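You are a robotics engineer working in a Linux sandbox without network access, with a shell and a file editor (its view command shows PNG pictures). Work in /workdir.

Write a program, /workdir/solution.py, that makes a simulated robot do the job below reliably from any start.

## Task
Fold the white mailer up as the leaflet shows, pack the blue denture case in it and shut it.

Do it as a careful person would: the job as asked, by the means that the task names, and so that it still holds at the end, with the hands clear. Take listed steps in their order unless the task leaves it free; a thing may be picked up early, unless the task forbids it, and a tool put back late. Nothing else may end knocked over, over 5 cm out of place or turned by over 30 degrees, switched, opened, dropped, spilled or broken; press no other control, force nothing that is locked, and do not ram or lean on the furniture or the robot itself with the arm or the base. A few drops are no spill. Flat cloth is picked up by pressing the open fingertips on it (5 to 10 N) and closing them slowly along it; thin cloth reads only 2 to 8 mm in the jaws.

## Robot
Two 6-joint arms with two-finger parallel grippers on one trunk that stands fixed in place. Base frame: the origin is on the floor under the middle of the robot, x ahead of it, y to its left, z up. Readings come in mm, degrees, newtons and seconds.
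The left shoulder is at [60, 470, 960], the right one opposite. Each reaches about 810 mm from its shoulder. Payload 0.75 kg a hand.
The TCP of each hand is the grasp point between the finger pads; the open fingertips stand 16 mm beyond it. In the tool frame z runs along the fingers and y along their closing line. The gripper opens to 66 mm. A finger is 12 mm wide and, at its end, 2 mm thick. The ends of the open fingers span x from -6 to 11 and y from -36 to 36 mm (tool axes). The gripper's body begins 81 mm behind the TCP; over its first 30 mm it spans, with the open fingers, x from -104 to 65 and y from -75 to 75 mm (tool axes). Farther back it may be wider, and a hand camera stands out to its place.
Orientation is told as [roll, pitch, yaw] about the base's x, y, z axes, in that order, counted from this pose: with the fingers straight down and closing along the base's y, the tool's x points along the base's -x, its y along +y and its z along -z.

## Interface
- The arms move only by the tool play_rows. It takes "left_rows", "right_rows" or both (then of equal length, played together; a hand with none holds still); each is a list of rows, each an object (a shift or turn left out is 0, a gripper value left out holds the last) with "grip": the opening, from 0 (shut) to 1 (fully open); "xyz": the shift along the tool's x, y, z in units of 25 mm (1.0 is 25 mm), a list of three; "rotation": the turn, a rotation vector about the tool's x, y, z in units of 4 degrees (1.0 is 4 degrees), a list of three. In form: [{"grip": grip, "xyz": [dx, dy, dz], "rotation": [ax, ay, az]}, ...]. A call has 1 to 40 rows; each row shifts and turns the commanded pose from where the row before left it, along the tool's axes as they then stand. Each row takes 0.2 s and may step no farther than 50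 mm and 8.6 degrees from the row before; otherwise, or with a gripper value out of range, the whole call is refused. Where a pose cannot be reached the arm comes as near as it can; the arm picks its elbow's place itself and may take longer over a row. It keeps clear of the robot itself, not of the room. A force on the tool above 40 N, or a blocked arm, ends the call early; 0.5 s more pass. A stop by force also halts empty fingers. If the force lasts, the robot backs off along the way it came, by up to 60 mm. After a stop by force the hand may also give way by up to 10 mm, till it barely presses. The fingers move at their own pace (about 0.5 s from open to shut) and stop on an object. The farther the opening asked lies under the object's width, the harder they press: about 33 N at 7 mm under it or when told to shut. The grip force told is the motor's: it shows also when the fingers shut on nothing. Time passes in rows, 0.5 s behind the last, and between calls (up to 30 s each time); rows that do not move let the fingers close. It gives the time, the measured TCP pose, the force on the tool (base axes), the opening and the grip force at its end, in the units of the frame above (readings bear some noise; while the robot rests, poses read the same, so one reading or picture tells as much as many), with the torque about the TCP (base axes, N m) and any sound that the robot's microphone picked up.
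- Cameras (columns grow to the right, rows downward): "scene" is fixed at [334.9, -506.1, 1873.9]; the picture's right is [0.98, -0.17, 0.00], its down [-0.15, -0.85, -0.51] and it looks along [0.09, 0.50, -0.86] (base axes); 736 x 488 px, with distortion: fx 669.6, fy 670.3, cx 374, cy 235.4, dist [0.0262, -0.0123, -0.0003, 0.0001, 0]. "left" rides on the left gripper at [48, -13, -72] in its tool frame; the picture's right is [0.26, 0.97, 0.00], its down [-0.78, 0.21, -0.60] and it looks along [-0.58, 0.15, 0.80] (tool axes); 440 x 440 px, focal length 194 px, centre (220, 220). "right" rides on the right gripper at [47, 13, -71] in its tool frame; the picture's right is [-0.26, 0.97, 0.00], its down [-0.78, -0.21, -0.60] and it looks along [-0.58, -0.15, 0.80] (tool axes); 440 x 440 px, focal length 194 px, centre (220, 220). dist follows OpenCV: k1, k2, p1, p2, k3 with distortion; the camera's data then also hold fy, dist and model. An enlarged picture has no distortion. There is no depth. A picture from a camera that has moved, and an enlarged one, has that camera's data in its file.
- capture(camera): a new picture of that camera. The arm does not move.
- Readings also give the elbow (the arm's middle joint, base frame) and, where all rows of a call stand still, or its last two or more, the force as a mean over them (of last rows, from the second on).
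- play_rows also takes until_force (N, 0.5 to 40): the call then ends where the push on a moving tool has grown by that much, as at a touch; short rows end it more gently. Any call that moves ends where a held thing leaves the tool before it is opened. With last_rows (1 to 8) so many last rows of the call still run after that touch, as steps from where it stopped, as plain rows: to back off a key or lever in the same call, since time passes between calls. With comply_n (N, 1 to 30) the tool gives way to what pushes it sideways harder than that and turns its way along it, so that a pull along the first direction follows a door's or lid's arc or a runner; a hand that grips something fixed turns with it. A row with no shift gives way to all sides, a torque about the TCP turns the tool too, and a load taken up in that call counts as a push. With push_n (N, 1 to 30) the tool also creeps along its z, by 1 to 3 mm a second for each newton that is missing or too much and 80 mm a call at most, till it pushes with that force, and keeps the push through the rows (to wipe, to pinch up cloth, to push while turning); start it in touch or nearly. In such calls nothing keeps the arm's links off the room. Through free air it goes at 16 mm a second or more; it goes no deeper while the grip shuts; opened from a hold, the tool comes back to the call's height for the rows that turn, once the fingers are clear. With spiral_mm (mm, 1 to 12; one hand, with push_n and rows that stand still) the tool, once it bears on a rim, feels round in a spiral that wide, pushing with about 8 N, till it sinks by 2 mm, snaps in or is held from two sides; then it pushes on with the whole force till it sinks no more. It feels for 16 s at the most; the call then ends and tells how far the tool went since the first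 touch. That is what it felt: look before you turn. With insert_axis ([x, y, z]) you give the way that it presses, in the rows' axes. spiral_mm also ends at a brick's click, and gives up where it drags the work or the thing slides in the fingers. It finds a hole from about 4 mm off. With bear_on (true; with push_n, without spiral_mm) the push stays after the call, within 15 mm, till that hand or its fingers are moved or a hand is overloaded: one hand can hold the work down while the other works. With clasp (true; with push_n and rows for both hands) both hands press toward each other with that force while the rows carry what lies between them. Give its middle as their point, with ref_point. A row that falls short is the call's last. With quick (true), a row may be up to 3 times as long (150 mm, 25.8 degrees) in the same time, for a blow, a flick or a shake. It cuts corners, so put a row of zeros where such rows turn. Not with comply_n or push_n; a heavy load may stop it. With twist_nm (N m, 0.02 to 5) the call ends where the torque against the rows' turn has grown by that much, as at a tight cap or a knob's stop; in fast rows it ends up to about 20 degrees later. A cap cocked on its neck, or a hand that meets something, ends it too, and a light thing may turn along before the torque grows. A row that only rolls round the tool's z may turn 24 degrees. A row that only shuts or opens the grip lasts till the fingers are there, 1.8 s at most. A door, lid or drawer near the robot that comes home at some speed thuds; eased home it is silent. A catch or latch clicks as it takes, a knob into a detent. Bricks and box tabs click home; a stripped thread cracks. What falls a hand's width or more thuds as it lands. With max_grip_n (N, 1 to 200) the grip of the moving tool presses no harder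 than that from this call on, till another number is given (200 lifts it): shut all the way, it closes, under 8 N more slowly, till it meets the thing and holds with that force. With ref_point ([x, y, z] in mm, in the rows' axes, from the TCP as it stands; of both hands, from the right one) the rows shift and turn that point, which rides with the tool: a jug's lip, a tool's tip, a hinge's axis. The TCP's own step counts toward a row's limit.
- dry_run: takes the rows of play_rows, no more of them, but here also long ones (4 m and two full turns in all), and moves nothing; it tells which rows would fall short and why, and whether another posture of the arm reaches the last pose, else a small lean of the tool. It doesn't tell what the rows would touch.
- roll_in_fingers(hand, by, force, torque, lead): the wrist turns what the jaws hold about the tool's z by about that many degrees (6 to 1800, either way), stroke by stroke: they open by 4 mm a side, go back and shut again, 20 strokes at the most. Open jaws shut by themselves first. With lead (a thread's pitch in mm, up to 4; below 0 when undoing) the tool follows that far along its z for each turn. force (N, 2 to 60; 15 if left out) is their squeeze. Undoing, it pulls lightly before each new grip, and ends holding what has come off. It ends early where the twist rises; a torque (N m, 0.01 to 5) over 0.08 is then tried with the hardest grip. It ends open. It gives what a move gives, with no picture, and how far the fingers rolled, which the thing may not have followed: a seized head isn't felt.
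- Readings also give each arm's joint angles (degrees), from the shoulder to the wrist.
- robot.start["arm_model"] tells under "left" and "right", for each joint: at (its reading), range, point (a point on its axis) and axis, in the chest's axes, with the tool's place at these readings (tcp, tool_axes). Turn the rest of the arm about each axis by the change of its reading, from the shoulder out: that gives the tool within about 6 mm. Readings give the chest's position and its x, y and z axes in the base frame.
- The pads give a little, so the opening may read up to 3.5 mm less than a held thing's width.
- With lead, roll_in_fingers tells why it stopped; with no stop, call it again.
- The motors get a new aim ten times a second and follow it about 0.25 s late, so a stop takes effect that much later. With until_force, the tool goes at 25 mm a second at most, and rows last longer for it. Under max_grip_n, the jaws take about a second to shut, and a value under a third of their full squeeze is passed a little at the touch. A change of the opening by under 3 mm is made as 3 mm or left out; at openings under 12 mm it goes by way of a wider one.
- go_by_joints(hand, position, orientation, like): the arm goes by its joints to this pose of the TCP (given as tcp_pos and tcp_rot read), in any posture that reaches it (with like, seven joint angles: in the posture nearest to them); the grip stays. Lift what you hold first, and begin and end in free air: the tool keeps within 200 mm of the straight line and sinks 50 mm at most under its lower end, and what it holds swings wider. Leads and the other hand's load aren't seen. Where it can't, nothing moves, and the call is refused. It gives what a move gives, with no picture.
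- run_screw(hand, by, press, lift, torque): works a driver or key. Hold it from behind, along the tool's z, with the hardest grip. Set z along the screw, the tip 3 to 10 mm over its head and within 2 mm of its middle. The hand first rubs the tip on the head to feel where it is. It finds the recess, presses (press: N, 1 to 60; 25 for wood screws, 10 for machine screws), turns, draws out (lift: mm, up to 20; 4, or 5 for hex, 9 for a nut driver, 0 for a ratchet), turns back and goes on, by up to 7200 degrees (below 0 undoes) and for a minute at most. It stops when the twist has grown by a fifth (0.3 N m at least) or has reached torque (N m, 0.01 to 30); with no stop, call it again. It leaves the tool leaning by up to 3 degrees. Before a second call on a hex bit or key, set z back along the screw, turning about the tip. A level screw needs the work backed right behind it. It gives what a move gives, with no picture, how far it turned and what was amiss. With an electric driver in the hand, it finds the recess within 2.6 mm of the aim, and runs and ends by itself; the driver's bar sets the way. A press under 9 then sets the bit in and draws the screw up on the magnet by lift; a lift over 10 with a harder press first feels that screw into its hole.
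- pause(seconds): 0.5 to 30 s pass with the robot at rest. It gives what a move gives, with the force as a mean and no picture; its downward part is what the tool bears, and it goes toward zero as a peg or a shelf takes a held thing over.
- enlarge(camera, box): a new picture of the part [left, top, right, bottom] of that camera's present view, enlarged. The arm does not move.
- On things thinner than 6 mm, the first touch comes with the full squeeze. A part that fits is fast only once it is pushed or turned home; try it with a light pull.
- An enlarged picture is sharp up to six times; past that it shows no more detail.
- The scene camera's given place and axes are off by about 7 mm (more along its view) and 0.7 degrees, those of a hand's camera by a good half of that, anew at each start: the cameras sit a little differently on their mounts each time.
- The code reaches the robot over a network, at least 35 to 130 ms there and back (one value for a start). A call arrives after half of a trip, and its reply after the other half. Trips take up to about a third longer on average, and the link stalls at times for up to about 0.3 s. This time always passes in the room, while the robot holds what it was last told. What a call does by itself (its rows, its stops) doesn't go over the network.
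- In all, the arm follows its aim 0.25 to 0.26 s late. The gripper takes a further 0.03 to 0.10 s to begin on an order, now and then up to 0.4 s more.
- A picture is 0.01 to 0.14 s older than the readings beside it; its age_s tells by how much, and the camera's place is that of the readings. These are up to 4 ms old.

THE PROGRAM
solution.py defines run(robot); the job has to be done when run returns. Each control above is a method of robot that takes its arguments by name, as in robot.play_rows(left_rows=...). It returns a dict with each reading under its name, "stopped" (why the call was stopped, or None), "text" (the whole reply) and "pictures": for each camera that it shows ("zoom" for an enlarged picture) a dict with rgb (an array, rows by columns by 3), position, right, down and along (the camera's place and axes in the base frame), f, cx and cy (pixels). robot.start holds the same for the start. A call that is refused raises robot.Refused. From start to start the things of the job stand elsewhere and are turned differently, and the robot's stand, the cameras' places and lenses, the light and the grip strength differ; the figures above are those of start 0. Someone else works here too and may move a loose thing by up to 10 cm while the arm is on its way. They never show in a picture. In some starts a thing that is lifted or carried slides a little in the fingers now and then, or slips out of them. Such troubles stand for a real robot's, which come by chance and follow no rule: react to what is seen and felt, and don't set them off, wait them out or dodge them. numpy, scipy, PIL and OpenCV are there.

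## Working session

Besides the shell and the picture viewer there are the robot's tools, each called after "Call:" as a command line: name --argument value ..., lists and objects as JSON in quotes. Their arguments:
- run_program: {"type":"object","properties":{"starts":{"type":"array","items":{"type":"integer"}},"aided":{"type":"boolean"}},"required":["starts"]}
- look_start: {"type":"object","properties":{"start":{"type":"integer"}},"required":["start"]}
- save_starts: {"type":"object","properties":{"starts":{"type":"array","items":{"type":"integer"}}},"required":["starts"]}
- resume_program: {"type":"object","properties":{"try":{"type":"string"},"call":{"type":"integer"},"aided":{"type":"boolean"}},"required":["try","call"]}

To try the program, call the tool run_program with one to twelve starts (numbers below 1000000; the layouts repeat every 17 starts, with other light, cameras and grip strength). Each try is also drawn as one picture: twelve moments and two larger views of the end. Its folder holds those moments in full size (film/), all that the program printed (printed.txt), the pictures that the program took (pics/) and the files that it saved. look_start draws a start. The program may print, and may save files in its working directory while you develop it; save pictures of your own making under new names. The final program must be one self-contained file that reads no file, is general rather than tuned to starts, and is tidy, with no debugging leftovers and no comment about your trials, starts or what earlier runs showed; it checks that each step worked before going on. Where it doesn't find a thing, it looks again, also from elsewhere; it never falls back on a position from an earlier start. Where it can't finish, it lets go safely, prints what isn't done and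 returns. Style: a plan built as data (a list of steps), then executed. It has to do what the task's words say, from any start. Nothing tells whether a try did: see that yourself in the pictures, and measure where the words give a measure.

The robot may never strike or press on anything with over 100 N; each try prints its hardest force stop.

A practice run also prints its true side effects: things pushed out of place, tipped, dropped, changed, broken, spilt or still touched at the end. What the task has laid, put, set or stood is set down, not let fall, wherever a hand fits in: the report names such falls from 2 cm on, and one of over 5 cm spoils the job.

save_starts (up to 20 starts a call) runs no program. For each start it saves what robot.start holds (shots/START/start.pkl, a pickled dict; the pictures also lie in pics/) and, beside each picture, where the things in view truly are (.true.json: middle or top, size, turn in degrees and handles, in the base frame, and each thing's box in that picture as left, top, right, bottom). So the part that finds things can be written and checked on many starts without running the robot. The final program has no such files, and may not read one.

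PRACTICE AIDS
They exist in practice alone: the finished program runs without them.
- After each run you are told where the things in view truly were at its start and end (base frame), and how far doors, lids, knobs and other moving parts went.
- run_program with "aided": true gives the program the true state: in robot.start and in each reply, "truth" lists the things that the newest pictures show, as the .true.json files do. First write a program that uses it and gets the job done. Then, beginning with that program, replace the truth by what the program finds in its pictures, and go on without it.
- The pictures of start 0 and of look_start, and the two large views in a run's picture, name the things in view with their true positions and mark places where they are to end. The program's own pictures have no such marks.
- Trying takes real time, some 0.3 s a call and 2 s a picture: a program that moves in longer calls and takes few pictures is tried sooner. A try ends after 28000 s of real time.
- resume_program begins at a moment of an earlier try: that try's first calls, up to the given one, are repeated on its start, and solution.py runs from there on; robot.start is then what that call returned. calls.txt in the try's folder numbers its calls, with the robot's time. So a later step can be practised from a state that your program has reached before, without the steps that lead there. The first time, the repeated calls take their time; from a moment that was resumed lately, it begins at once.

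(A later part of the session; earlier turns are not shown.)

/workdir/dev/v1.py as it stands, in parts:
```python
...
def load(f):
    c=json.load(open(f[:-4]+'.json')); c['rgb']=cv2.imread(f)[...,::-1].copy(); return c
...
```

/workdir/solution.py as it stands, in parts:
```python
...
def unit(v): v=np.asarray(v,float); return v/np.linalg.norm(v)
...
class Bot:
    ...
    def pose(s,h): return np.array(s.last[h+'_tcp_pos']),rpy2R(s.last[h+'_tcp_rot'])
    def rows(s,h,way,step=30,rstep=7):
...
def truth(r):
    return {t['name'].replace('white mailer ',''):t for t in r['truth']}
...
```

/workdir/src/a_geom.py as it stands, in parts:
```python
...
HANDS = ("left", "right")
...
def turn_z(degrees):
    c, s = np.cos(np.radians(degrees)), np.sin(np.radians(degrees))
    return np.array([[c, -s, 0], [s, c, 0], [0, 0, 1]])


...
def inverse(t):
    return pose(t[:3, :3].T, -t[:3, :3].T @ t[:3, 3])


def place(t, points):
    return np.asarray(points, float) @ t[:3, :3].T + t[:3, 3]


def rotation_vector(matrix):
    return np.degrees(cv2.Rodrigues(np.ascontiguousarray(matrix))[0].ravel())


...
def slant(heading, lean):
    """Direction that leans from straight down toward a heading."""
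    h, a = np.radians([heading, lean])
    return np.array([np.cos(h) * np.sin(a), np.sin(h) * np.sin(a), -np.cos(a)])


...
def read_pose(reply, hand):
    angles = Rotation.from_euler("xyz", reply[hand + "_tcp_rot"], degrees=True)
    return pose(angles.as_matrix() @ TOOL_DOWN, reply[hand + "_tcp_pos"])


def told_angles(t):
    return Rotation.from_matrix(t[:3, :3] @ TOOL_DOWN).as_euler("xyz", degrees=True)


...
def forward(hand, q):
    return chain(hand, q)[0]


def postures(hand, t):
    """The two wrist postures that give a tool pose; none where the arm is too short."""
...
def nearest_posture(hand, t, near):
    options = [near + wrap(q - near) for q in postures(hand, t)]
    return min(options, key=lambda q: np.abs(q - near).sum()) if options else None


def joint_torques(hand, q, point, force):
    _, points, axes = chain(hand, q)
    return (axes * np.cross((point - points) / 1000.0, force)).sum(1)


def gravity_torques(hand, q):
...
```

View /workdir/shots/10/pics/000_scene.png

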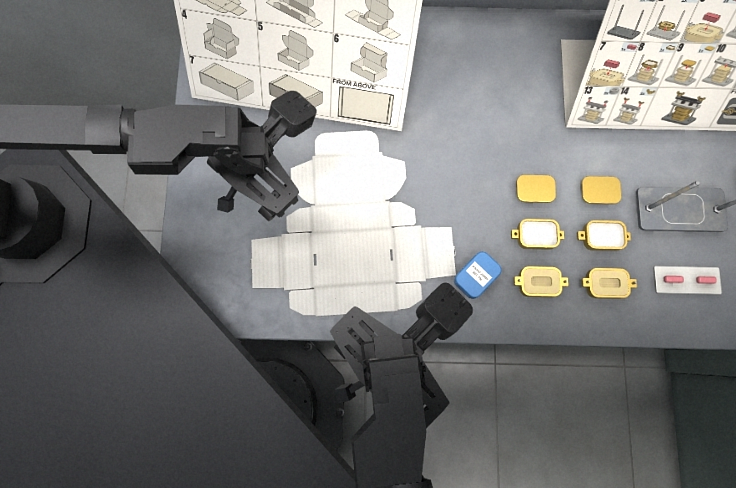

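```bash
cd /workdir && grep -h '>>' runs/*/printed.txt | sed 's/[0-9.]\+/N/g' | sort | uniq -c | sort -rn | head -20; echo; grep -h '>>' runs/*/printed.txt | grep -i 'row' | head -5; python3 - <<'E'
import pickle
exec(open('/workdir/src/a_geom.py').read())
np.set_printoptions(precision=2,suppress=True,linewidth=200)
L=pickle.load(open('/workdir/runs/013_start10/log.pkl','rb'))
r=L[3][0]; print(r.keys()); print(r['text'][:1500])
for r,_,_ in L[::6]:
    for h in HANDS:
        a=r[h+'_joint angles']; s=-1 if h=='left' else 1
        q=np.array([s*a[0],a[1],a[3],s*a[4],a[5],s*a[6]])
        T=read_pose(r,h); print(h,q,nearest_posture(h,T,q)-q)
E
head -20 runs/013_start10/calls.txt
```

```text
     10    >> ['stops so far: N, the hardest at N N']
      3    >> ["stopped in row N (left hand): the force on the tool changed by as much as was asked; the commanded pose now lies on the row's line, as far along as the tool got"]
      2    >> ['left hand out of reach, approached as far as the arm can: row N (row N: joint N at its end (N is at the shoulder); short by N mm and N degrees)']
      1    >> ['stops so far: N, the hardest at N N', 'stopped in row N (left hand): the force on the tool passed its limit at N N (the readings are from after the stop); the commanded pose is now the measured one']
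      1    >> ["left hand out of reach, approached as far as the arm can: row N (row N: the arm can't take that pose from this posture; short by N mm and N degrees)"]

   >> ['stops so far: 1, the hardest at 44 N', 'stopped in row 3 (left hand): the force on the tool passed its limit at 44 N (the readings are from after the stop); the commanded pose is now the measured one']
   >> ["left hand out of reach, approached as far as the arm can: row 19 (row 19: the arm can't take that pose from this posture; short by 4.0 mm and 5.0 degrees)"]
   >> ["stopped in row 12 (left hand): the force on the tool changed by as much as was asked; the commanded pose now lies on the row's line, as far along as the tool got"]
   >> ["stopped in row 8 (left hand): the force on the tool changed by as much as was asked; the commanded pose now lies on the row's line, as far along as the tool got"]
   >> ["stopped in row 8 (left hand): the force on the tool changed by as much as was asked; the commanded pose now lies on the row's line, as far along as the tool got"]
dict_keys(['stopped', 'text', 'time_s', 'left_tcp_pos', 'left_tcp_rot', 'left_contact_force', 'left_mean force', 'left_moment', 'left_grip_width', 'left_grasp_force', 'left_joint angles', 'left_elbow', 'right_tcp_pos', 'right_tcp_rot', 'right_contact_force', 'right_mean force', 'right_moment', 'right_grip_width', 'right_grasp_force', 'right_joint angles', 'right_elbow', "left joints allow a turn about the tool's z of", "right joints allow a turn about the tool's z of", 'chest position', 'chest axes', 'truth'])
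time_s: 12.7
left_tcp_pos: [347.3, 204.2, 936.4]
left_tcp_rot: [-5.4, -9.3, -12.2]
left_contact_force: [2.8, -3.2, -0.3]
left_mean force: [2.78, -2.73, -0.13]
left_moment: [0.09, 0.02, -0.03]
left_grip_width: 66.0
left_grasp_force: 0.0
left_joint angles: [42.8, 4.0, 0.0, 110.1, 0.0, 55.2, 30.1]
left_elbow: [118.8, 414.8, 1254.9]
right_tcp_pos: [569.9, -186.6, 891.1]
right_tcp_rot: [-5.2, -29.1, 34.7]
right_contact_force: [-0.9, -0.1, -2.8]
right_mean force: [-0.46, -0.07, -2.27]
right_moment: [0.03, -0.01, 0.05]
right_grip_width: 66.0
right_grasp_force: 0.0
right_joint angles: [30.0, 32.0, 0.0, 81.1, -4.7, 37.6, -0.4]
right_elbow: [241.1, -365.1, 1182.9]
left joints allow a turn about the tool's z of: [200.0, -140.0]
right joints allow a turn about the tool's z of: [170.0, -170.0]
chest position: [0.1, 0.0, 960.0]
chest axes: [[1.0, 0.0, 0.0], [0.0, 1.0, 0.0], [0.0, 0.0, 1.0]]
left [-47.2   7.8 112.5   2.3  57.8 -32.2] [-0.01 -0.08  0.03  0.06  0.02 -0.15]
right [37.2 38.2 78.3 -2.6 42.6 -2.1] [ 0.05  0.   -0.04 -0.09 -0.01  0.2 ]
left [-45.1   8.  105.7   0.2  58.1 -25.2] [ 0.03 -0.    0.04 -0.03 -0.07 -0.13]
right [32.3 38.2 80.6  2.6 40.7  5.5] [-0.01 -0.06  0.02  0.03 -0.03  0.01]
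left [-47.1  25.6  85.6  27.3  50.6  40.6] [-0.01 -0.01  0.03 -0.04  0.04 -0.08]
right [ 22.4  11.5 118.2 -27.4  37.5  59.6] [-0.01 -0.03 -0.04  0.05  0.09  0.05]
left [-43.8  26.5  84.5  25.8  51.9  39.5] [-0.05 -0.02  0.11 -0.01 -0.04 -0.15]
right [ 18.7  10.9 121.3 -31.7  45.5  59.3] [ 0.01 -0.11 -0.02  0.01  0.02  0.03]
left [-30.2  -9.  135.7 -19.8  32.6   7.8] [ 0.03 -0.01 -0.01  0.04  0.14 -0.11]
right [ 12.3  51.1  45.1  19.7  70.4 -42.2] [-0.02 -0.09  0.21 -0.04 -0.07  0.08]
left [-48.5  20.  110.5   5.8  31.2 -12.9] [-0.    0.02 -0.04 -0.03 -0.03 -0.01]
right [ 15.3  53.3  48.9  17.1  74.4 -39.6] [-0.02  0.05 -0.05  0.    0.01 -0.02]
left [  6.9 -20.1 123.   -0.1  78.1   6.7] [-0.   -0.09  0.04  0.   -0.04  0.02]
right [54.  45.7 72.2  7.  30.1 -3.2] [-0.02 -0.06  0.13 -0.08 -0.12  0.15]
1 1.8 s go_by_joints
2 3.0 s go_by_joints
3 5.0 s play_rows
4 5.0 s capture
5 7.0 s play_rows
6 10.0 s play_rows
7 12.7 s play_rows
8 12.8 s capture
9 16.3 s play_rows
10 18.7 s play_rows
11 20.3 s play_rows
12 21.8 s play_rows
13 23.4 s play_rows
14 24.9 s play_rows
15 26.4 s go_by_joints
16 28.0 s go_by_joints
17 30.0 s play_rows
18 30.1 s capture
19 32.2 s play_rows
20 35.0 s play_rows
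```

```bash
cd /workdir && ls pics; python3 - <<'E'
import pickle,numpy as np
s=pickle.load(open('/workdir/shots/10/start.pkl','rb'))
print(s.keys())
print(s['arm_model'])
for k,c in s['pictures'].items(): print(k,{a:b for a,b in c.items() if a!='rgb'})
E
```

```text
blank.png
leaf.png
rect.png
sheet0.png
sheet1.png
sheet2.png
t.png
dict_keys(['stopped', 'text', 'time_s', 'left_tcp_pos', 'left_tcp_rot', 'left_contact_force', 'left_moment', 'left_grip_width', 'left_grasp_force', 'left_joint angles', 'left_elbow', 'right_tcp_pos', 'right_tcp_rot', 'right_contact_force', 'right_moment', 'right_grip_width', 'right_grasp_force', 'right_joint angles', 'right_elbow', 'chest position', 'chest axes', 'pictures', 'arm_model'])
{'left': {'at': [41.98, 13.55, 0.0, 85.31, -0.02, 82.32, 41.74], 'range': [[-175.0, 175.0], [-104.0, 70.0], [0.0, 0.0], [2.0, 178.0], [-175.0, 175.0], [-105.0, 126.0], [-175.0, 175.0]], 'point': [[60.0, 470.0, -48.0], [60.0, 470.0, 0.0], [60.0, 470.0, 0.0], [155.3, 384.3, 277.7], [302.2, 252.1, 246.9], [375.6, 186.0, 231.5], [374.1, 187.5, 126.8]], 'axis': [[0.0, 0.0, -1.0], [0.6689, 0.7433, 0.0], [0.0, 0.0, 0.0], [0.6689, 0.7433, 0.0], [-0.7345, 0.6609, 0.1539], [0.669, 0.7433, 0.0004], [0.0149, -0.014, 0.9998]], 'slides': [False, False, False, False, False, False, False], 'tcp': [372.7, 188.8, 31.8], 'tool_axes': [[-0.9999, 0.0034, 0.0142], [0.0036, 0.9999, 0.0139], [-0.0141, 0.014, -0.9998]]}, 'right': {'at': [52.28, 18.24, 0.0, 69.29, 0.09, 93.74, 51.81], 'range': [[-175.0, 175.0], [-104.0, 70.0], [0.0, 0.0], [2.0, 178.0], [-175.0, 175.0], [-105.0, 126.0], [-175.0, 175.0]], 'point': [[60.0, -470.0, -48.1], [60.0, -470.0, 0.0], [60.0, -470.0, 0.0], [152.1, -351.0, 266.3], [274.3, -192.9, 274.9], [335.4, -113.9, 279.2], [333.9, -115.6, 174.5]], 'axis': [[0.0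, 0.0, 1.0], [-0.791, 0.6118, 0.0], [0.0, 0.0, 0.0], [-0.791, 0.6118, 0.0], [0.6113, 0.7903, 0.043], [-0.791, 0.6118, 0.0015], [-0.0148, -0.0166, -0.9998]], 'slides': [False, False, False, False, False, False, False], 'tcp': [332.6, -117.2, 79.5], 'tool_axes': [[-0.9999, -0.0074, 0.0141], [-0.0077, 0.9998, -0.0165], [-0.014, -0.0166, -0.9998]]}}
scene {'position': array([ 318.2,  -82.7, 1757.2]), 'right': array([ 0.7153, -0.6988,  0.    ]), 'down': array([-0.6841, -0.7003, -0.204 ]), 'along': array([ 0.1425,  0.1459, -0.979 ]), 'f': 552.5, 'cx': 374.0, 'cy': 235.4, 'fy': 553.0, 'dist': array([ 0.0262, -0.0123, -0.0003,  0.0001,  0.    ]), 'model': 'radial', 'age_s': 0.069}
right {'position': array([ 285.1, -103.5, 1112.5]), 'right': array([ 0.248 ,  0.9686, -0.0199]), 'down': array([ 0.7856, -0.189 ,  0.5891]), 'along': array([ 0.5669, -0.1618, -0.8078]), 'f': 194.2, 'cx': 220.0, 'cy': 220.0, 'age_s': 0.034}
left {'position': array([ 325.8,  175.1, 1064.7]), 'right': array([-0.2532,  0.9673,  0.0167]), 'down': array([0.7844, 0.1953, 0.5887]), 'along': array([ 0.5661,  0.1621, -0.8082]), 'f': 194.2, 'cx': 220.0, 'cy': 220.0, 'age_s': 0.05}
```

View /workdir/pics/leaf.png

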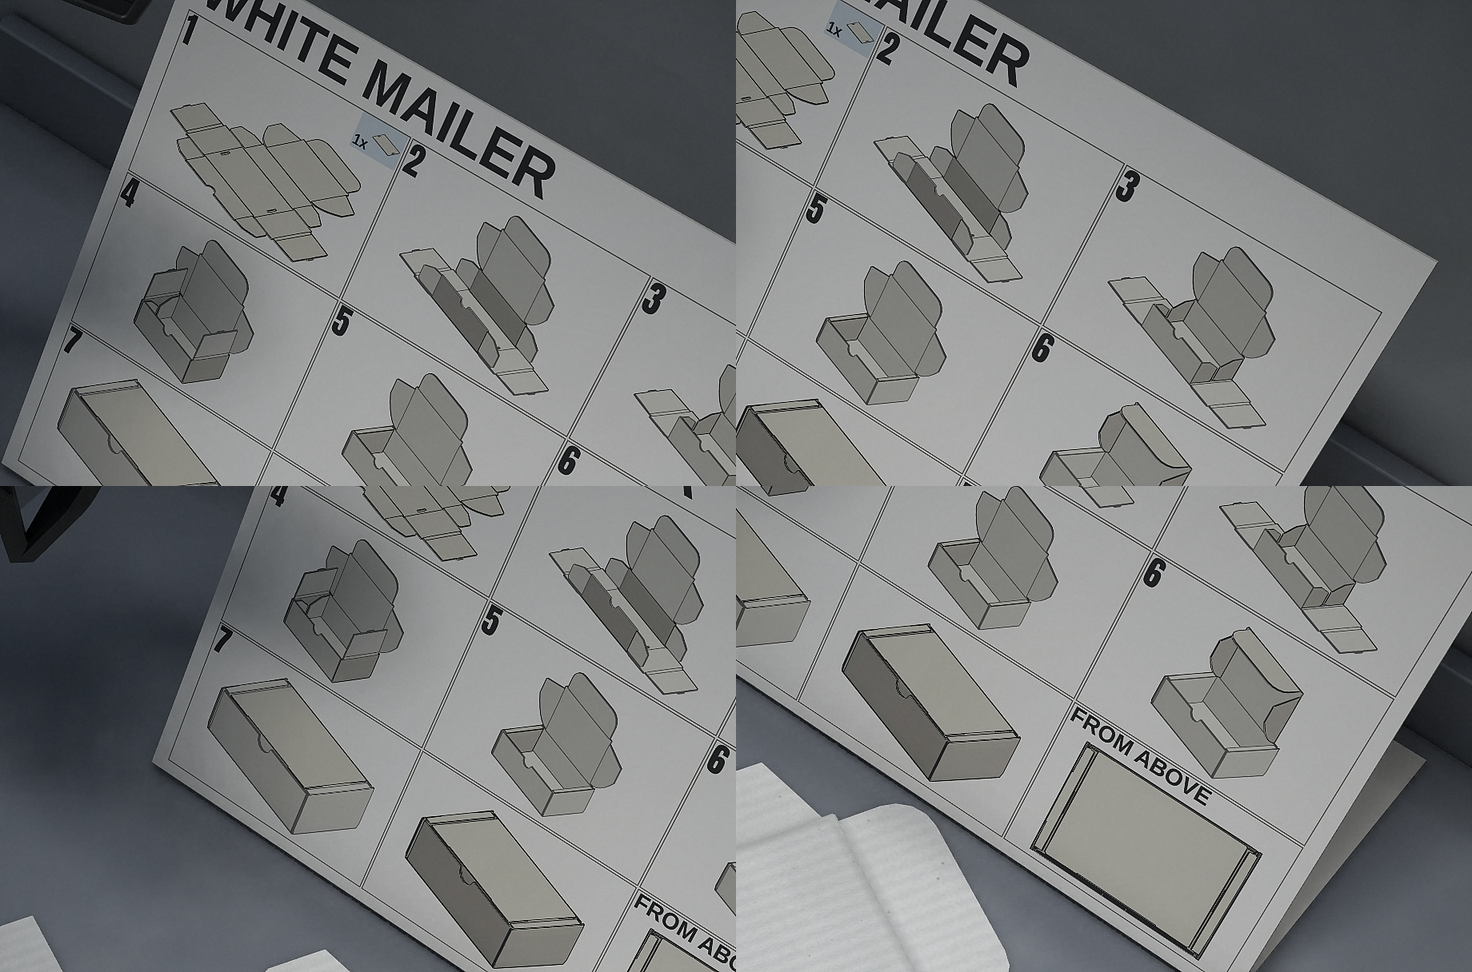

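```bash
cd /workdir && cat runs/012_start7/printed.txt | cut -c1-200 | head -50; echo; cat runs/011_start7/printed.txt | cut -c1-200 | head -60; diff runs/012_start7/solution.py runs/011_start7/solution.py | head -60
```

```text
 r 7.6 p [26.  15.7 11.9] err [10.3 11.5 -3.6] F [-5.1, -9.0, 21.0]  [428.0, 61.0, 741.0] y-55.0 t0 
jgo left [-37   1 136 -51  14 156] got [-37.   4. 132. -29.  19. 134.] []
   >> ['left hand out of reach, approached as far as the arm can: row 3 (row 3: joint 6 at its end (1 is at the shoulder); short by 24.0 mm and 0.0 degrees)']
   >> ['left hand out of reach, approached as far as the arm can: row 4 (row 4: joint 6 at its end (1 is at the shoulder); short by 5.0 mm and 1.0 degrees)']
TRIAL 30 9 l 13.3 p [-198.7   23.2   29.4] err [-4.2  3.  43.8] F [-2.1, 0.3, 1.6]  [430.0, 63.0, 741.0] y-55.0 t0 
in l 15.4 p [-188.2   25.5   28.3] err [-3.5  6.3 42.6] F [-2.6, 1.8, 0.7]  [430.0, 63.0, 741.0] y-55.0 t0 
35 l 17.1 p [-184.3   25.9   46.3] err [-4.4  8.6 32.8] F [0.2, 0.6, -3.3]  [430.0, 63.0, 741.0] y-55.0 t0 
70 l 18.7 p [-160.2   27.1   68.5] err [-2.6  7.9 36. ] F [-1.9, 2.3, -0.4]  [430.0, 63.0, 741.0] y-55.0 t0 
off l 20.3 p [-215.2   24.2  119.7] err [ 0.  -1.1 38.8] F [1.5, -3.0, -0.7]  [430.0, 64.0, 741.0] y-55.0 t0 
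TRIAL 15 9 l 25.1 p [-197.6   26.3   29.3] err [-0.9  4.1 43.4] F [-0.4, 0.4, 1.5]  [430.0, 64.0, 741.0] y-55.0 t0 
in l 27.2 p [-188.5   26.    26.8] err [-3.3  6.9 40.8] F [-2.9, 2.6, 1.2]  [430.0, 64.0, 741.0] y-55.0 t0 
35 l 28.9 p [-184.    25.    46.1] err [-5.2  8.1 32.1] F [-0.6, 0.4, -2.1]  [430.0, 64.0, 741.0] y-55.0 t0 
70 l 30.5 p [-159.4   26.9   69.5] err [-2.5  7.3 36.8] F [-1.6, 1.7, -0.5]  [430.0, 64.0, 741.0] y-55.0 t0 
off l 32.0 p [-213.9   25.5  118.5] err [ 1.8 -1.3 37.3] F [2.1, -2.3, -1.7]  [431.0, 64.0, 741.0] y-55.0 t0 
TRIAL 30 13 l 37.0 p [-195.6   24.3   30.2] err [-1.6  1.2 44.7] F [-0.5, -0.3, 2.0]  [431.0, 64.0, 741.0] y-55.0 t0 
in l 39.4 p [-184.8   26.    26.2] err [-3.5  7.  40.5] F [-2.7, 1.6, 0.5]  [431.0, 64.0, 741.0] y-55.0 t0 
35 l 41.0 p [-181.    25.4   43.2] err [-4.9  8.3 31.9] F [0.6, -0.1, -2.4]  [431.0, 64.0, 741.0] y-55.0 t0 
70 l 42.6 p [-161.6   25.7   61.8] err [-5.2  9.2 33. ] F [0.2, 0.9, -2.2]  [431.0, 65.0, 741.0] y-55.0 t0 
off l 44.2 p [-217.3   24.1  120.3] err [-1.3  0.5 39.4] F [2.0, -3.1, -1.8]  [431.0, 65.0, 741.0] y-55.0 t0 
TRIAL 15 13 l 49.0 p [-197.5   26.2   30. ] err [-1.   4.  44.2] F [1.1, -0.6, 0.9]  [431.0, 65.0, 741.0] y-55.0 t0 
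in l 51.5 p [-185.6   26.5   25.3] err [-3.7  8.1 39.3] F [-1.6, 2.6, 0.1]  [431.0, 65.0, 741.0] y-55.0 t0 
35 l 53.1 p [-182.1   25.9   42.9] err [-5.3  9.7 31.2] F [-0.2, -0.4, -2.1]  [431.0, 65.0, 741.0] y-55.0 t0 
70 l 54.7 p [-161.4   26.8   62.9] err [-4.5  9.9 33.7] F [-1.6, 0.1, -2.0]  [431.0, 65.0, 741.0] y-55.0 t0 
off l 56.3 p [-217.3   25.2  119.9] err [-0.5  1.3 38.7] F [2.8, -2.3, -1.1]  [431.0, 65.0, 741.0] y-55.0 t0 
[431.0, 65.0, 741.0] y-55.0 t0 
[431.0, 65.0, 741.0] y-55.0 t0 

14 7.8 l 35.4 p [-174.1    9.8   25.1] err [  0.4 -12.1   7.2] F [0.4, 0.0, -1.0]  [434.0, 49.0, 741.0] y-56.0 t0 
30 -0.7 l 36.6 p [-171.2   10.3   27.3] err [  0.5 -11.5   6.7] F [0.8, 0.4, -2.1]  [434.0, 49.0, 741.0] y-56.0 t0 
35 -1.3 l 37.9 p [-168.3   10.7   29.6] err [  0.5 -10.6   6.7] F [1.1, 0.4, -2.8]  [434.0, 49.0, 741.0] y-56.0 t0 
39 -2.0 l 39.1 p [-163.9    9.6   32.5] err [ -0.1 -11.7   7.5] F [0.6, 0.1, -1.9]  [434.0, 49.0, 741.0] y-56.0 t0 
46 -1.5 l 40.3 p [-159.2   11.5   35.4] err [  1.7 -11.2   9. ] F [-0.8, 0.4, -0.8]  [434.0, 49.0, 741.0] y-56.0 t0 
53 -0.2 l 41.5 p [-154.1   10.2   38.3] err [  1.  -12.5  10.9] F [-0.6, 1.0, -0.5]  [434.0, 49.0, 741.0] y-56.0 t0 
61 0.1 l 42.8 p [-150.1    8.9   40.9] err [ -0.3 -12.9  13. ] F [-1.2, 1.1, 0.1]  [434.0, 49.0, 741.0] y-56.0 t0 
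68 0.7 l 44.0 p [-145.6   10.    43.5] err [  0.6 -12.4  15.5] F [-2.8, 3.2, 0.7]  [434.0, 49.0, 741.0] y-56.0 t0 
75 1.8 l 45.2 p [-141.3   10.1   43.1] err [  0.8 -12.6  15.1] F [-1.8, 2.6, 0.7]  [434.0, 49.0, 741.0] y-56.0 t0 
80 1.2 l 46.6 p [-136.1    9.3   42.5] err [  0.7 -13.8  15.1] F [-1.8, 3.4, 0.6]  [434.0, 49.0, 741.0] y-56.0 t0 
87 0.8 l 47.9 p [-131.9   10.3   42. ] err [  1.6 -13.4  15.8] F [-1.8, 2.9, 0.6]  [434.0, 49.0, 741.0] y-56.0 t0 
93 0.4 l 49.1 p [-128.3   10.2   40.4] err [  1.5 -13.1  15.9] F [-2.3, 2.2, 1.2]  [434.0, 49.0, 741.0] y-56.0 t0 
98 0.7 l 50.4 p [-124.8   10.1   39.5] err [  1.2 -13.   17. ] F [-1.8, 2.5, 1.7]  [434.0, 49.0, 741.0] y-56.0 t0 
104 0.9 l 51.6 p [-121.3    8.8   37.1] err [  0.3 -13.6  16.9] F [-1.9, 1.9, 2.7]  [434.0, 49.0, 741.0] y-56.0 t0 
110 1.7 l 52.9 p [-118.8    9.8   33.8] err [  0.6 -12.4  16.1] F [-2.9, 2.4, 2.5]  [434.0, 49.0, 741.0] y-56.0 t0 
115 0.7 l 54.1 p [-115.6   10.4   31.1] err [  1.2 -12.2  16.4] F [-0.3, 2.1, 2.5]  [434.0, 49.0, 741.0] y-56.0 t0 
122 1.1 l 55.3 p [-112.     9.9   28.1] err [  1.4 -13.1  16.6] F [-1.8, 2.3, 1.9]  [434.0, 49.0, 741.0] y-56.0 t0 
130 -0.4 l 56.7 p [-109.6    9.7   24.9] err [  1.4 -13.5  17.2] F [-1.2, 1.9, 2.5]  [434.0, 49.0, 741.0] y-56.0 t0 
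136 0.1 l 57.9 p [-107.3    9.5   20.4] err [  1.6 -14.2  16.7] F [-1.1, 2.0, 2.7]  [434.0, 49.0, 741.0] y-56.0 t0 
145 -0.3 l 59.1 p [-106.6    9.5   16.6] err [  1.4 -14.   17.1] F [-1.1, 1.0, 1.4]  [434.0, 49.0, 741.0] y-56.0 t0 
151 -0.6 l 60.4 p [-106.     9.5   12.3] err [  1.4 -14.1  17.1] F [-1.3, 2.0, 2.3]  [434.0, 49.0, 741.0] y-56.0 t0 
159 -1.4 l 61.6 p [-105.3    9.7    8. ] err [  2.1 -14.7  17.2] F [-2.5, 2.4, 2.9]  [434.0, 49.0, 741.0] y-56.0 t0 
 l 62.7 p [-108.2    9.    39.7] err [  0.2 -13.    8.6] F [1.1, -1.0, -1.7]  [434.0, 49.0, 741.0] y-56.0 t0 
[434.0, 49.0, 741.0] y-56.0 t0 
[434.0, 49.0, 741.0] y-56.0 t0 
[435.0, 50.0, 741.0] y-56.0 t0 
34,37c34,35
<         start=s.cmd[h]; s.cmd[h]=end
<         if 'on the row' in r['text']:
<             d=unit(end[0]-start[0]); s.cmd[h]=(start[0]+d*((s.pose(h)[0]-start[0])@d),end[1])
<         elif 'commanded pose' in r['text']: s.cmd[h]=s.pose(h)
---
>         s.cmd[h]=end
>         if 'commanded pose' in r['text'] or 'push_n' in kw: s.cmd[h]=s.pose(h)
40c38
<         if extra and 'as much as was asked' not in extra[0]: print('   >>',extra)
---
>         if extra: print('   >>',extra)
105,127c103,114
<     b=Bot(robot); B=Box(robot.start)
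<     Rr=frame(B.D(*tilt(100,35)),B.D(-1,0,0))
<     b.go('right',[tip(B.P(40,-20,130),Rr),tip(B.P(30,0,45),Rr)],grip=0)
<     b.go('right',[tip(B.P(30,0,15),Rr)],step=5,hold=2)
<     b.go('right',[],hold=10,push_n=22,bear_on=True,insert_axis=list(Rr.T@[0,0,-1.])); b.rep('right','',B)
<     T=np.array([0,-33,16.])
<     for i,(tl,pre,top) in enumerate([(30,9,70),(15,9,70),(30,13,70),(15,13,70)]):
<         B=Box(b.last)
<         Rl=frame(B.D(*tilt(0,tl)),B.D(1,0,1))
<         if i==0: jgo(b,'left',tip(B.P(-195,25,100),Rl,T),q=[-37,1,136,-51,14,156])
<         b.go('left',[tip(B.P(-195,25,40),Rl,T),tip(B.P(-193,25,12),Rl,T)],grip=1)
<         b.go('left',[tip(B.P(-193,25,-15),Rl,T)],step=2,until_force=3); b.rep('left',f'TRIAL {tl} {pre}',B,T)
<         p,R=b.cmd['left']; t=B.R.T@(p+R@T-B.c)
<         b.go('left',[(p+B.D(pre+4,0,0),R)],step=2); b.rep('left','in',B,T)
<         if i==0: robot.capture(camera='left')
<         rr=-134-(t[0]+pre+4)
<         for a0,a1 in((0,35),(35,top)):
<             way=[tip(B.P(-134-(rr+a*0.05)*np.cos(np.radians(a)),25,t[2]+(rr+a*0.05)*np.sin(np.radians(a))),R,T) for a in np.arange(a0+7,a1+1,7)]
<             b.go('left',way); b.rep('left',a1,B,T)
<         robot.capture(camera='left')
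<         b.go('left',[(b.cmd['left'][0]+[0,0,30],R),tip(B.P(-215,25,80),R,T)]); b.rep('left','off',B,T)
<         if truth(b.last).get('left inner wall',{'now':0})['now']>3: break
<     for t in (2,10):
---
>     b=Bot(robot); B=Box(robot.start); T=np.array([0,-33,16.])
>     p,R=b.pose('left')
>     C=B.P(-134,0,1.5)
>     for k in range(22):
>         p,Rm=b.pose('left'); t=p+Rm@T; d=B.R.T@(t-C); a=np.arctan2(d[2],-d[0]); rad=B.D(-np.cos(a),0,np.sin(a)); tan=B.D(np.sin(a),0,np.cos(a))
>         F=np.array(b.last['left_contact_force']); fr=F@rad
>         step=tan*4+rad*(np.clip((fr-5)*0.3,-1.5,1.5)-0.15)
>         b.go('left',[(b.cmd['left'][0]+step,R)],hold=2); b.rep('left',f'{np.degrees(a):.0f} {fr:.1f}',B,T)
>         if k in(8,16): robot.capture(camera='left')
>     robot.capture(camera='left')
>     b.go('left',[(b.cmd['left'][0]+[0,0,40],R)]);b.rep('left','',B,T)
>     for t in (2,10,30):
128a116
>     robot.capture(camera='left')
```

```bash
cd /workdir && cat > src/c_arm.py <<'E'


# ---------------------------------------------------------------- moving the arms

SAG = np.array([0.0, 0.18, 0.085, 1.0, 1.0, 0.0])  # degrees per N m of the arm's own weight
STIFFNESS = np.radians([43.0, 265.0, 227.0, 10.0, 37.0, 10.0])  # N m per degree
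STICTION = np.array([0.23, 0.2, 0.34, 0.14, 0.12, 0.28])  # degrees
STICTION_PER_LOAD = np.array([0.0, 0.06, 0.0, 0.0, 0.0, 0.0])
ROW_MM, ROW_DEGREES, MOST_ROWS = 48.0, 8.3, 40


class Failure(Exception):
    """A step could not be done."""


class Arm:
    """One arm: its readings, its commanded pose and the lag of its soft joints behind their command."""

    def __init__(self, hand, reply):
        self.hand = hand
        self.side = -1 if hand == "left" else 1
        self.read(reply)
        self.goal = self.q.copy()
        self.command = forward(hand, self.q)
        self.trim = np.zeros(6)
        self.sense = np.zeros(6)
        self.push = np.zeros(3)
        self.opening = 1.0

    def read(self, reply):
        a, s = reply[self.hand + "_joint angles"], self.side
        coarse = np.array([s * a[0], a[1], a[3], s * a[4], a[5], s * a[6]])
        fine = nearest_posture(self.hand, read_pose(reply, self.hand), coarse)
        self.q = (coarse + fine) / 2 if fine is not None and np.abs(fine - coarse).max() < 0.3 else coarse
        self.width = reply[self.hand + "_grip_width"]
        self.force = np.array(reply[self.hand + "_contact_force"])

    def told_joints(self, q):
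        s = self.side
        return [float(v) for v in (s * q[0], q[1], 0.0, q[2], s * q[3], q[4], s * q[5])]

    def lag(self, q, sense):
        """How far the joints come to rest from their command in free air."""
        weight = gravity_torques(self.hand, q)
        return SAG * weight + self.trim - sense * (STICTION + STICTION_PER_LOAD * np.abs(weight))

    def commands(self, path, pushes, point):
        """Commanded poses that bring the joints along a path while a point of the tool pushes with given forces."""
        out, last = [], self.goal
        for q, push in zip(path, pushes):
            self.sense = np.where(np.abs(q - last) > 0.04, np.sign(q - last), self.sense)
            target = q - self.lag(q, self.sense)
            if np.any(push):
                target = target + joint_torques(self.hand, q, place(forward(self.hand, q), point), push) / STIFFNESS
            out.append(forward(self.hand, np.clip(target, JOINT_LOW + 0.3, JOINT_HIGH - 0.3)))
            last = q
        self.goal, self.push = path[-1], np.array(pushes[-1], float)
        return out


def row_between(a, b):
    step = inverse(a) @ b
    return {"xyz": [float(v) for v in step[:3, 3] / 25.0],
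            "rotation": [float(v) for v in rotation_vector(step[:3, :3]) / 4.0]}
E
cat > dev/log.py <<'E'

import pickle
np.set_printoptions(precision=1,suppress=True,linewidth=220)
class Logged:
    def __init__(s,r):
        s._r=r; s.start=r.start; s.Refused=r.Refused; s.log=[]; s.n=0; s.last=r.start; s.truth={}; s._t(r.start)
    def _t(s,r):
        for t in r.get('truth',[]): s.truth[t['name'].replace('white mailer ','')]=t
    def __getattr__(s,name):
        f=getattr(s._r,name)
        def call(**kw):
            r=f(**kw); s.n+=1; s._t(r)
            if 'left_tcp_pos' in r: s.last=r
            s.log.append(dict(n=s.n,name=name,kw=kw,reply={k:v for k,v in r.items() if k!='pictures'},cams={c:{k:v for k,v in p.items() if k!='rgb'} for c,p in r.get('pictures',{}).items()}))
            extra=[l for l in r['text'].split('\n') if l and not l.startswith(('time_s','left_','right_','chest','left joints','right joints','stops so far'))]
            if extra and name not in('capture','enlarge') and 'as much as was asked' not in extra[0]: print('   >>',s.n,extra)
            return r
        return call
    def note(s,**kw): s.log[-1].setdefault('note',{}).update(kw)
    def save(s): pickle.dump(s.log,open('log.pkl','wb'))
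def short(n): return ''.join(w[0] for w in n.split()) if ' ' in n else n
def tr(L):
    T=L.truth; m=T.get('white mailer')
    return (f"{m['centre']} y{m['yaw']} t{m['tilt']} " if m else '')+' '.join(f"{short(k)}={t['now']:.0f}" for k,t in sorted(T.items()) if 'now' in t and abs(t['now'])>0.6)
def true_frame(L):
    T=L.truth; m=T['white mailer']; return pose(turn_z(m['yaw']),(m['centre'][0],m['centre'][1],740.))
def shot(robot,P,w=110):
    cam=robot.start['pictures']['scene'] if 'scene' in robot.start.get('pictures',{}) else robot.capture(camera='scene')['pictures']['scene']
    d=P-cam['position']; x=cam['cx']+cam['f']*(d@cam['right'])/(d@cam['along']); y=cam['cy']+cam['f']*(d@cam['down'])/(d@cam['along'])
    return robot.enlarge(camera='scene',box=[max(0,int(x-w)),max(0,int(y-w*.66)),min(736,int(x+w)),min(488,int(y+w*.66))])
def run(robot):
    L=Logged(robot)
    try: main(L)
    finally: L.save()
E
cat > dev/e5.py <<'E'
def main(L):
    B=true_frame(L); rng=np.random.default_rng(2)
    A={h:Arm(h,L.start) for h in HANDS}
    def upd(r):
        for a in A.values(): a.read(r)
    def jgo(h,q):
        a=A[h]; T=forward(h,q-a.lag(q,0*a.sense))
        upd(L.go_by_joints(hand=h,position=[float(v) for v in T[:3,3]],orientation=[float(v) for v in told_angles(T)],like=a.told_joints(q)))
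        a.command=T; a.goal=q
    def jmove(h,q,n=3,hold=1,grip=None):
        a=A[h]; path=[a.goal+(q-a.goal)*(k+1)/n for k in range(n)]+[q]*hold
        cs=a.commands(path,[np.zeros(3)]*len(path),np.zeros(3)); rows=[]
        for c in cs: rows.append(row_between(a.command,c)); a.command=c
        if grip is not None: rows[0]['grip']=grip
        upd(L.play_rows(**{h+'_rows':rows})); L.note(hand=h,goal=q,cmd=nearest_posture(h,a.command,q),sense=a.sense.copy(),q=a.q.copy())
    park={'left':np.array([10,-20,110,0,80,0.]),'right':np.array([-10,-20,110,0,80,0.])}
    for h,o in(('left','right'),('right','left')):
        jgo(o,park[o]); k=0
        while k<22:
            head=rng.uniform(-180,180); lean=rng.uniform(0,55); R=aim(slant(head,lean),turn_z(rng.uniform(-180,180))[:,0])
            P=place(B,[rng.uniform(-120,120),rng.uniform(-70,120),rng.uniform(65,110)]); T=pose(R,P)
            qs=postures(h,T)
            if not qs: continue
            q=qs[int(rng.random()<0.3)]
            if (q<JOINT_LOW+12).any() or (q>JOINT_HIGH-12).any() or abs(q[4])<18 or q[2]<25: continue
            pts=place(T,[(x,y,z) for x in(-104,65) for y in(-75,75) for z in(-81,-130)]+[(0,0,-200)])
            if pts[:,2].min()<785 or ((pts[:,0]<235)&(pts[:,2]<890)).any() or (place(inverse(B),pts)[:,1]>230).any(): continue
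            cam=place(T,[48,0,-72]); look=R@[-0.58,0,0.8]; to=unit(place(B,[0,40,0])-cam)
            if look@to<0.8: continue
            d=rng.choice([-1,1],6)*np.array([2,2,2,3,3,3]); 
            try: jgo(h,q+d)
            except L.Refused as e: print('refused',e); continue
            jmove(h,q); L.capture(camera=h); L.note(hand=h,q=A[h].q.copy()); k+=1
            print(h,q,A[h].q-q)
            if k%3==0:
                jmove(h,q+rng.choice([-1,1],6)*0.4,n=1); L.capture(camera=h); L.note(hand=h,q=A[h].q.copy())
    print(tr(L))
E
cat > mk.sh <<'E'
#!/bin/bash
# mk.sh experiment -> solution.py
cat src/[a-y]*.py dev/log.py dev/$1.py > solution.py
python3 -m py_compile solution.py && rm -rf __pycache__
E
chmod +x mk.sh; ./mk.sh e5
```

```text
(no output)
```

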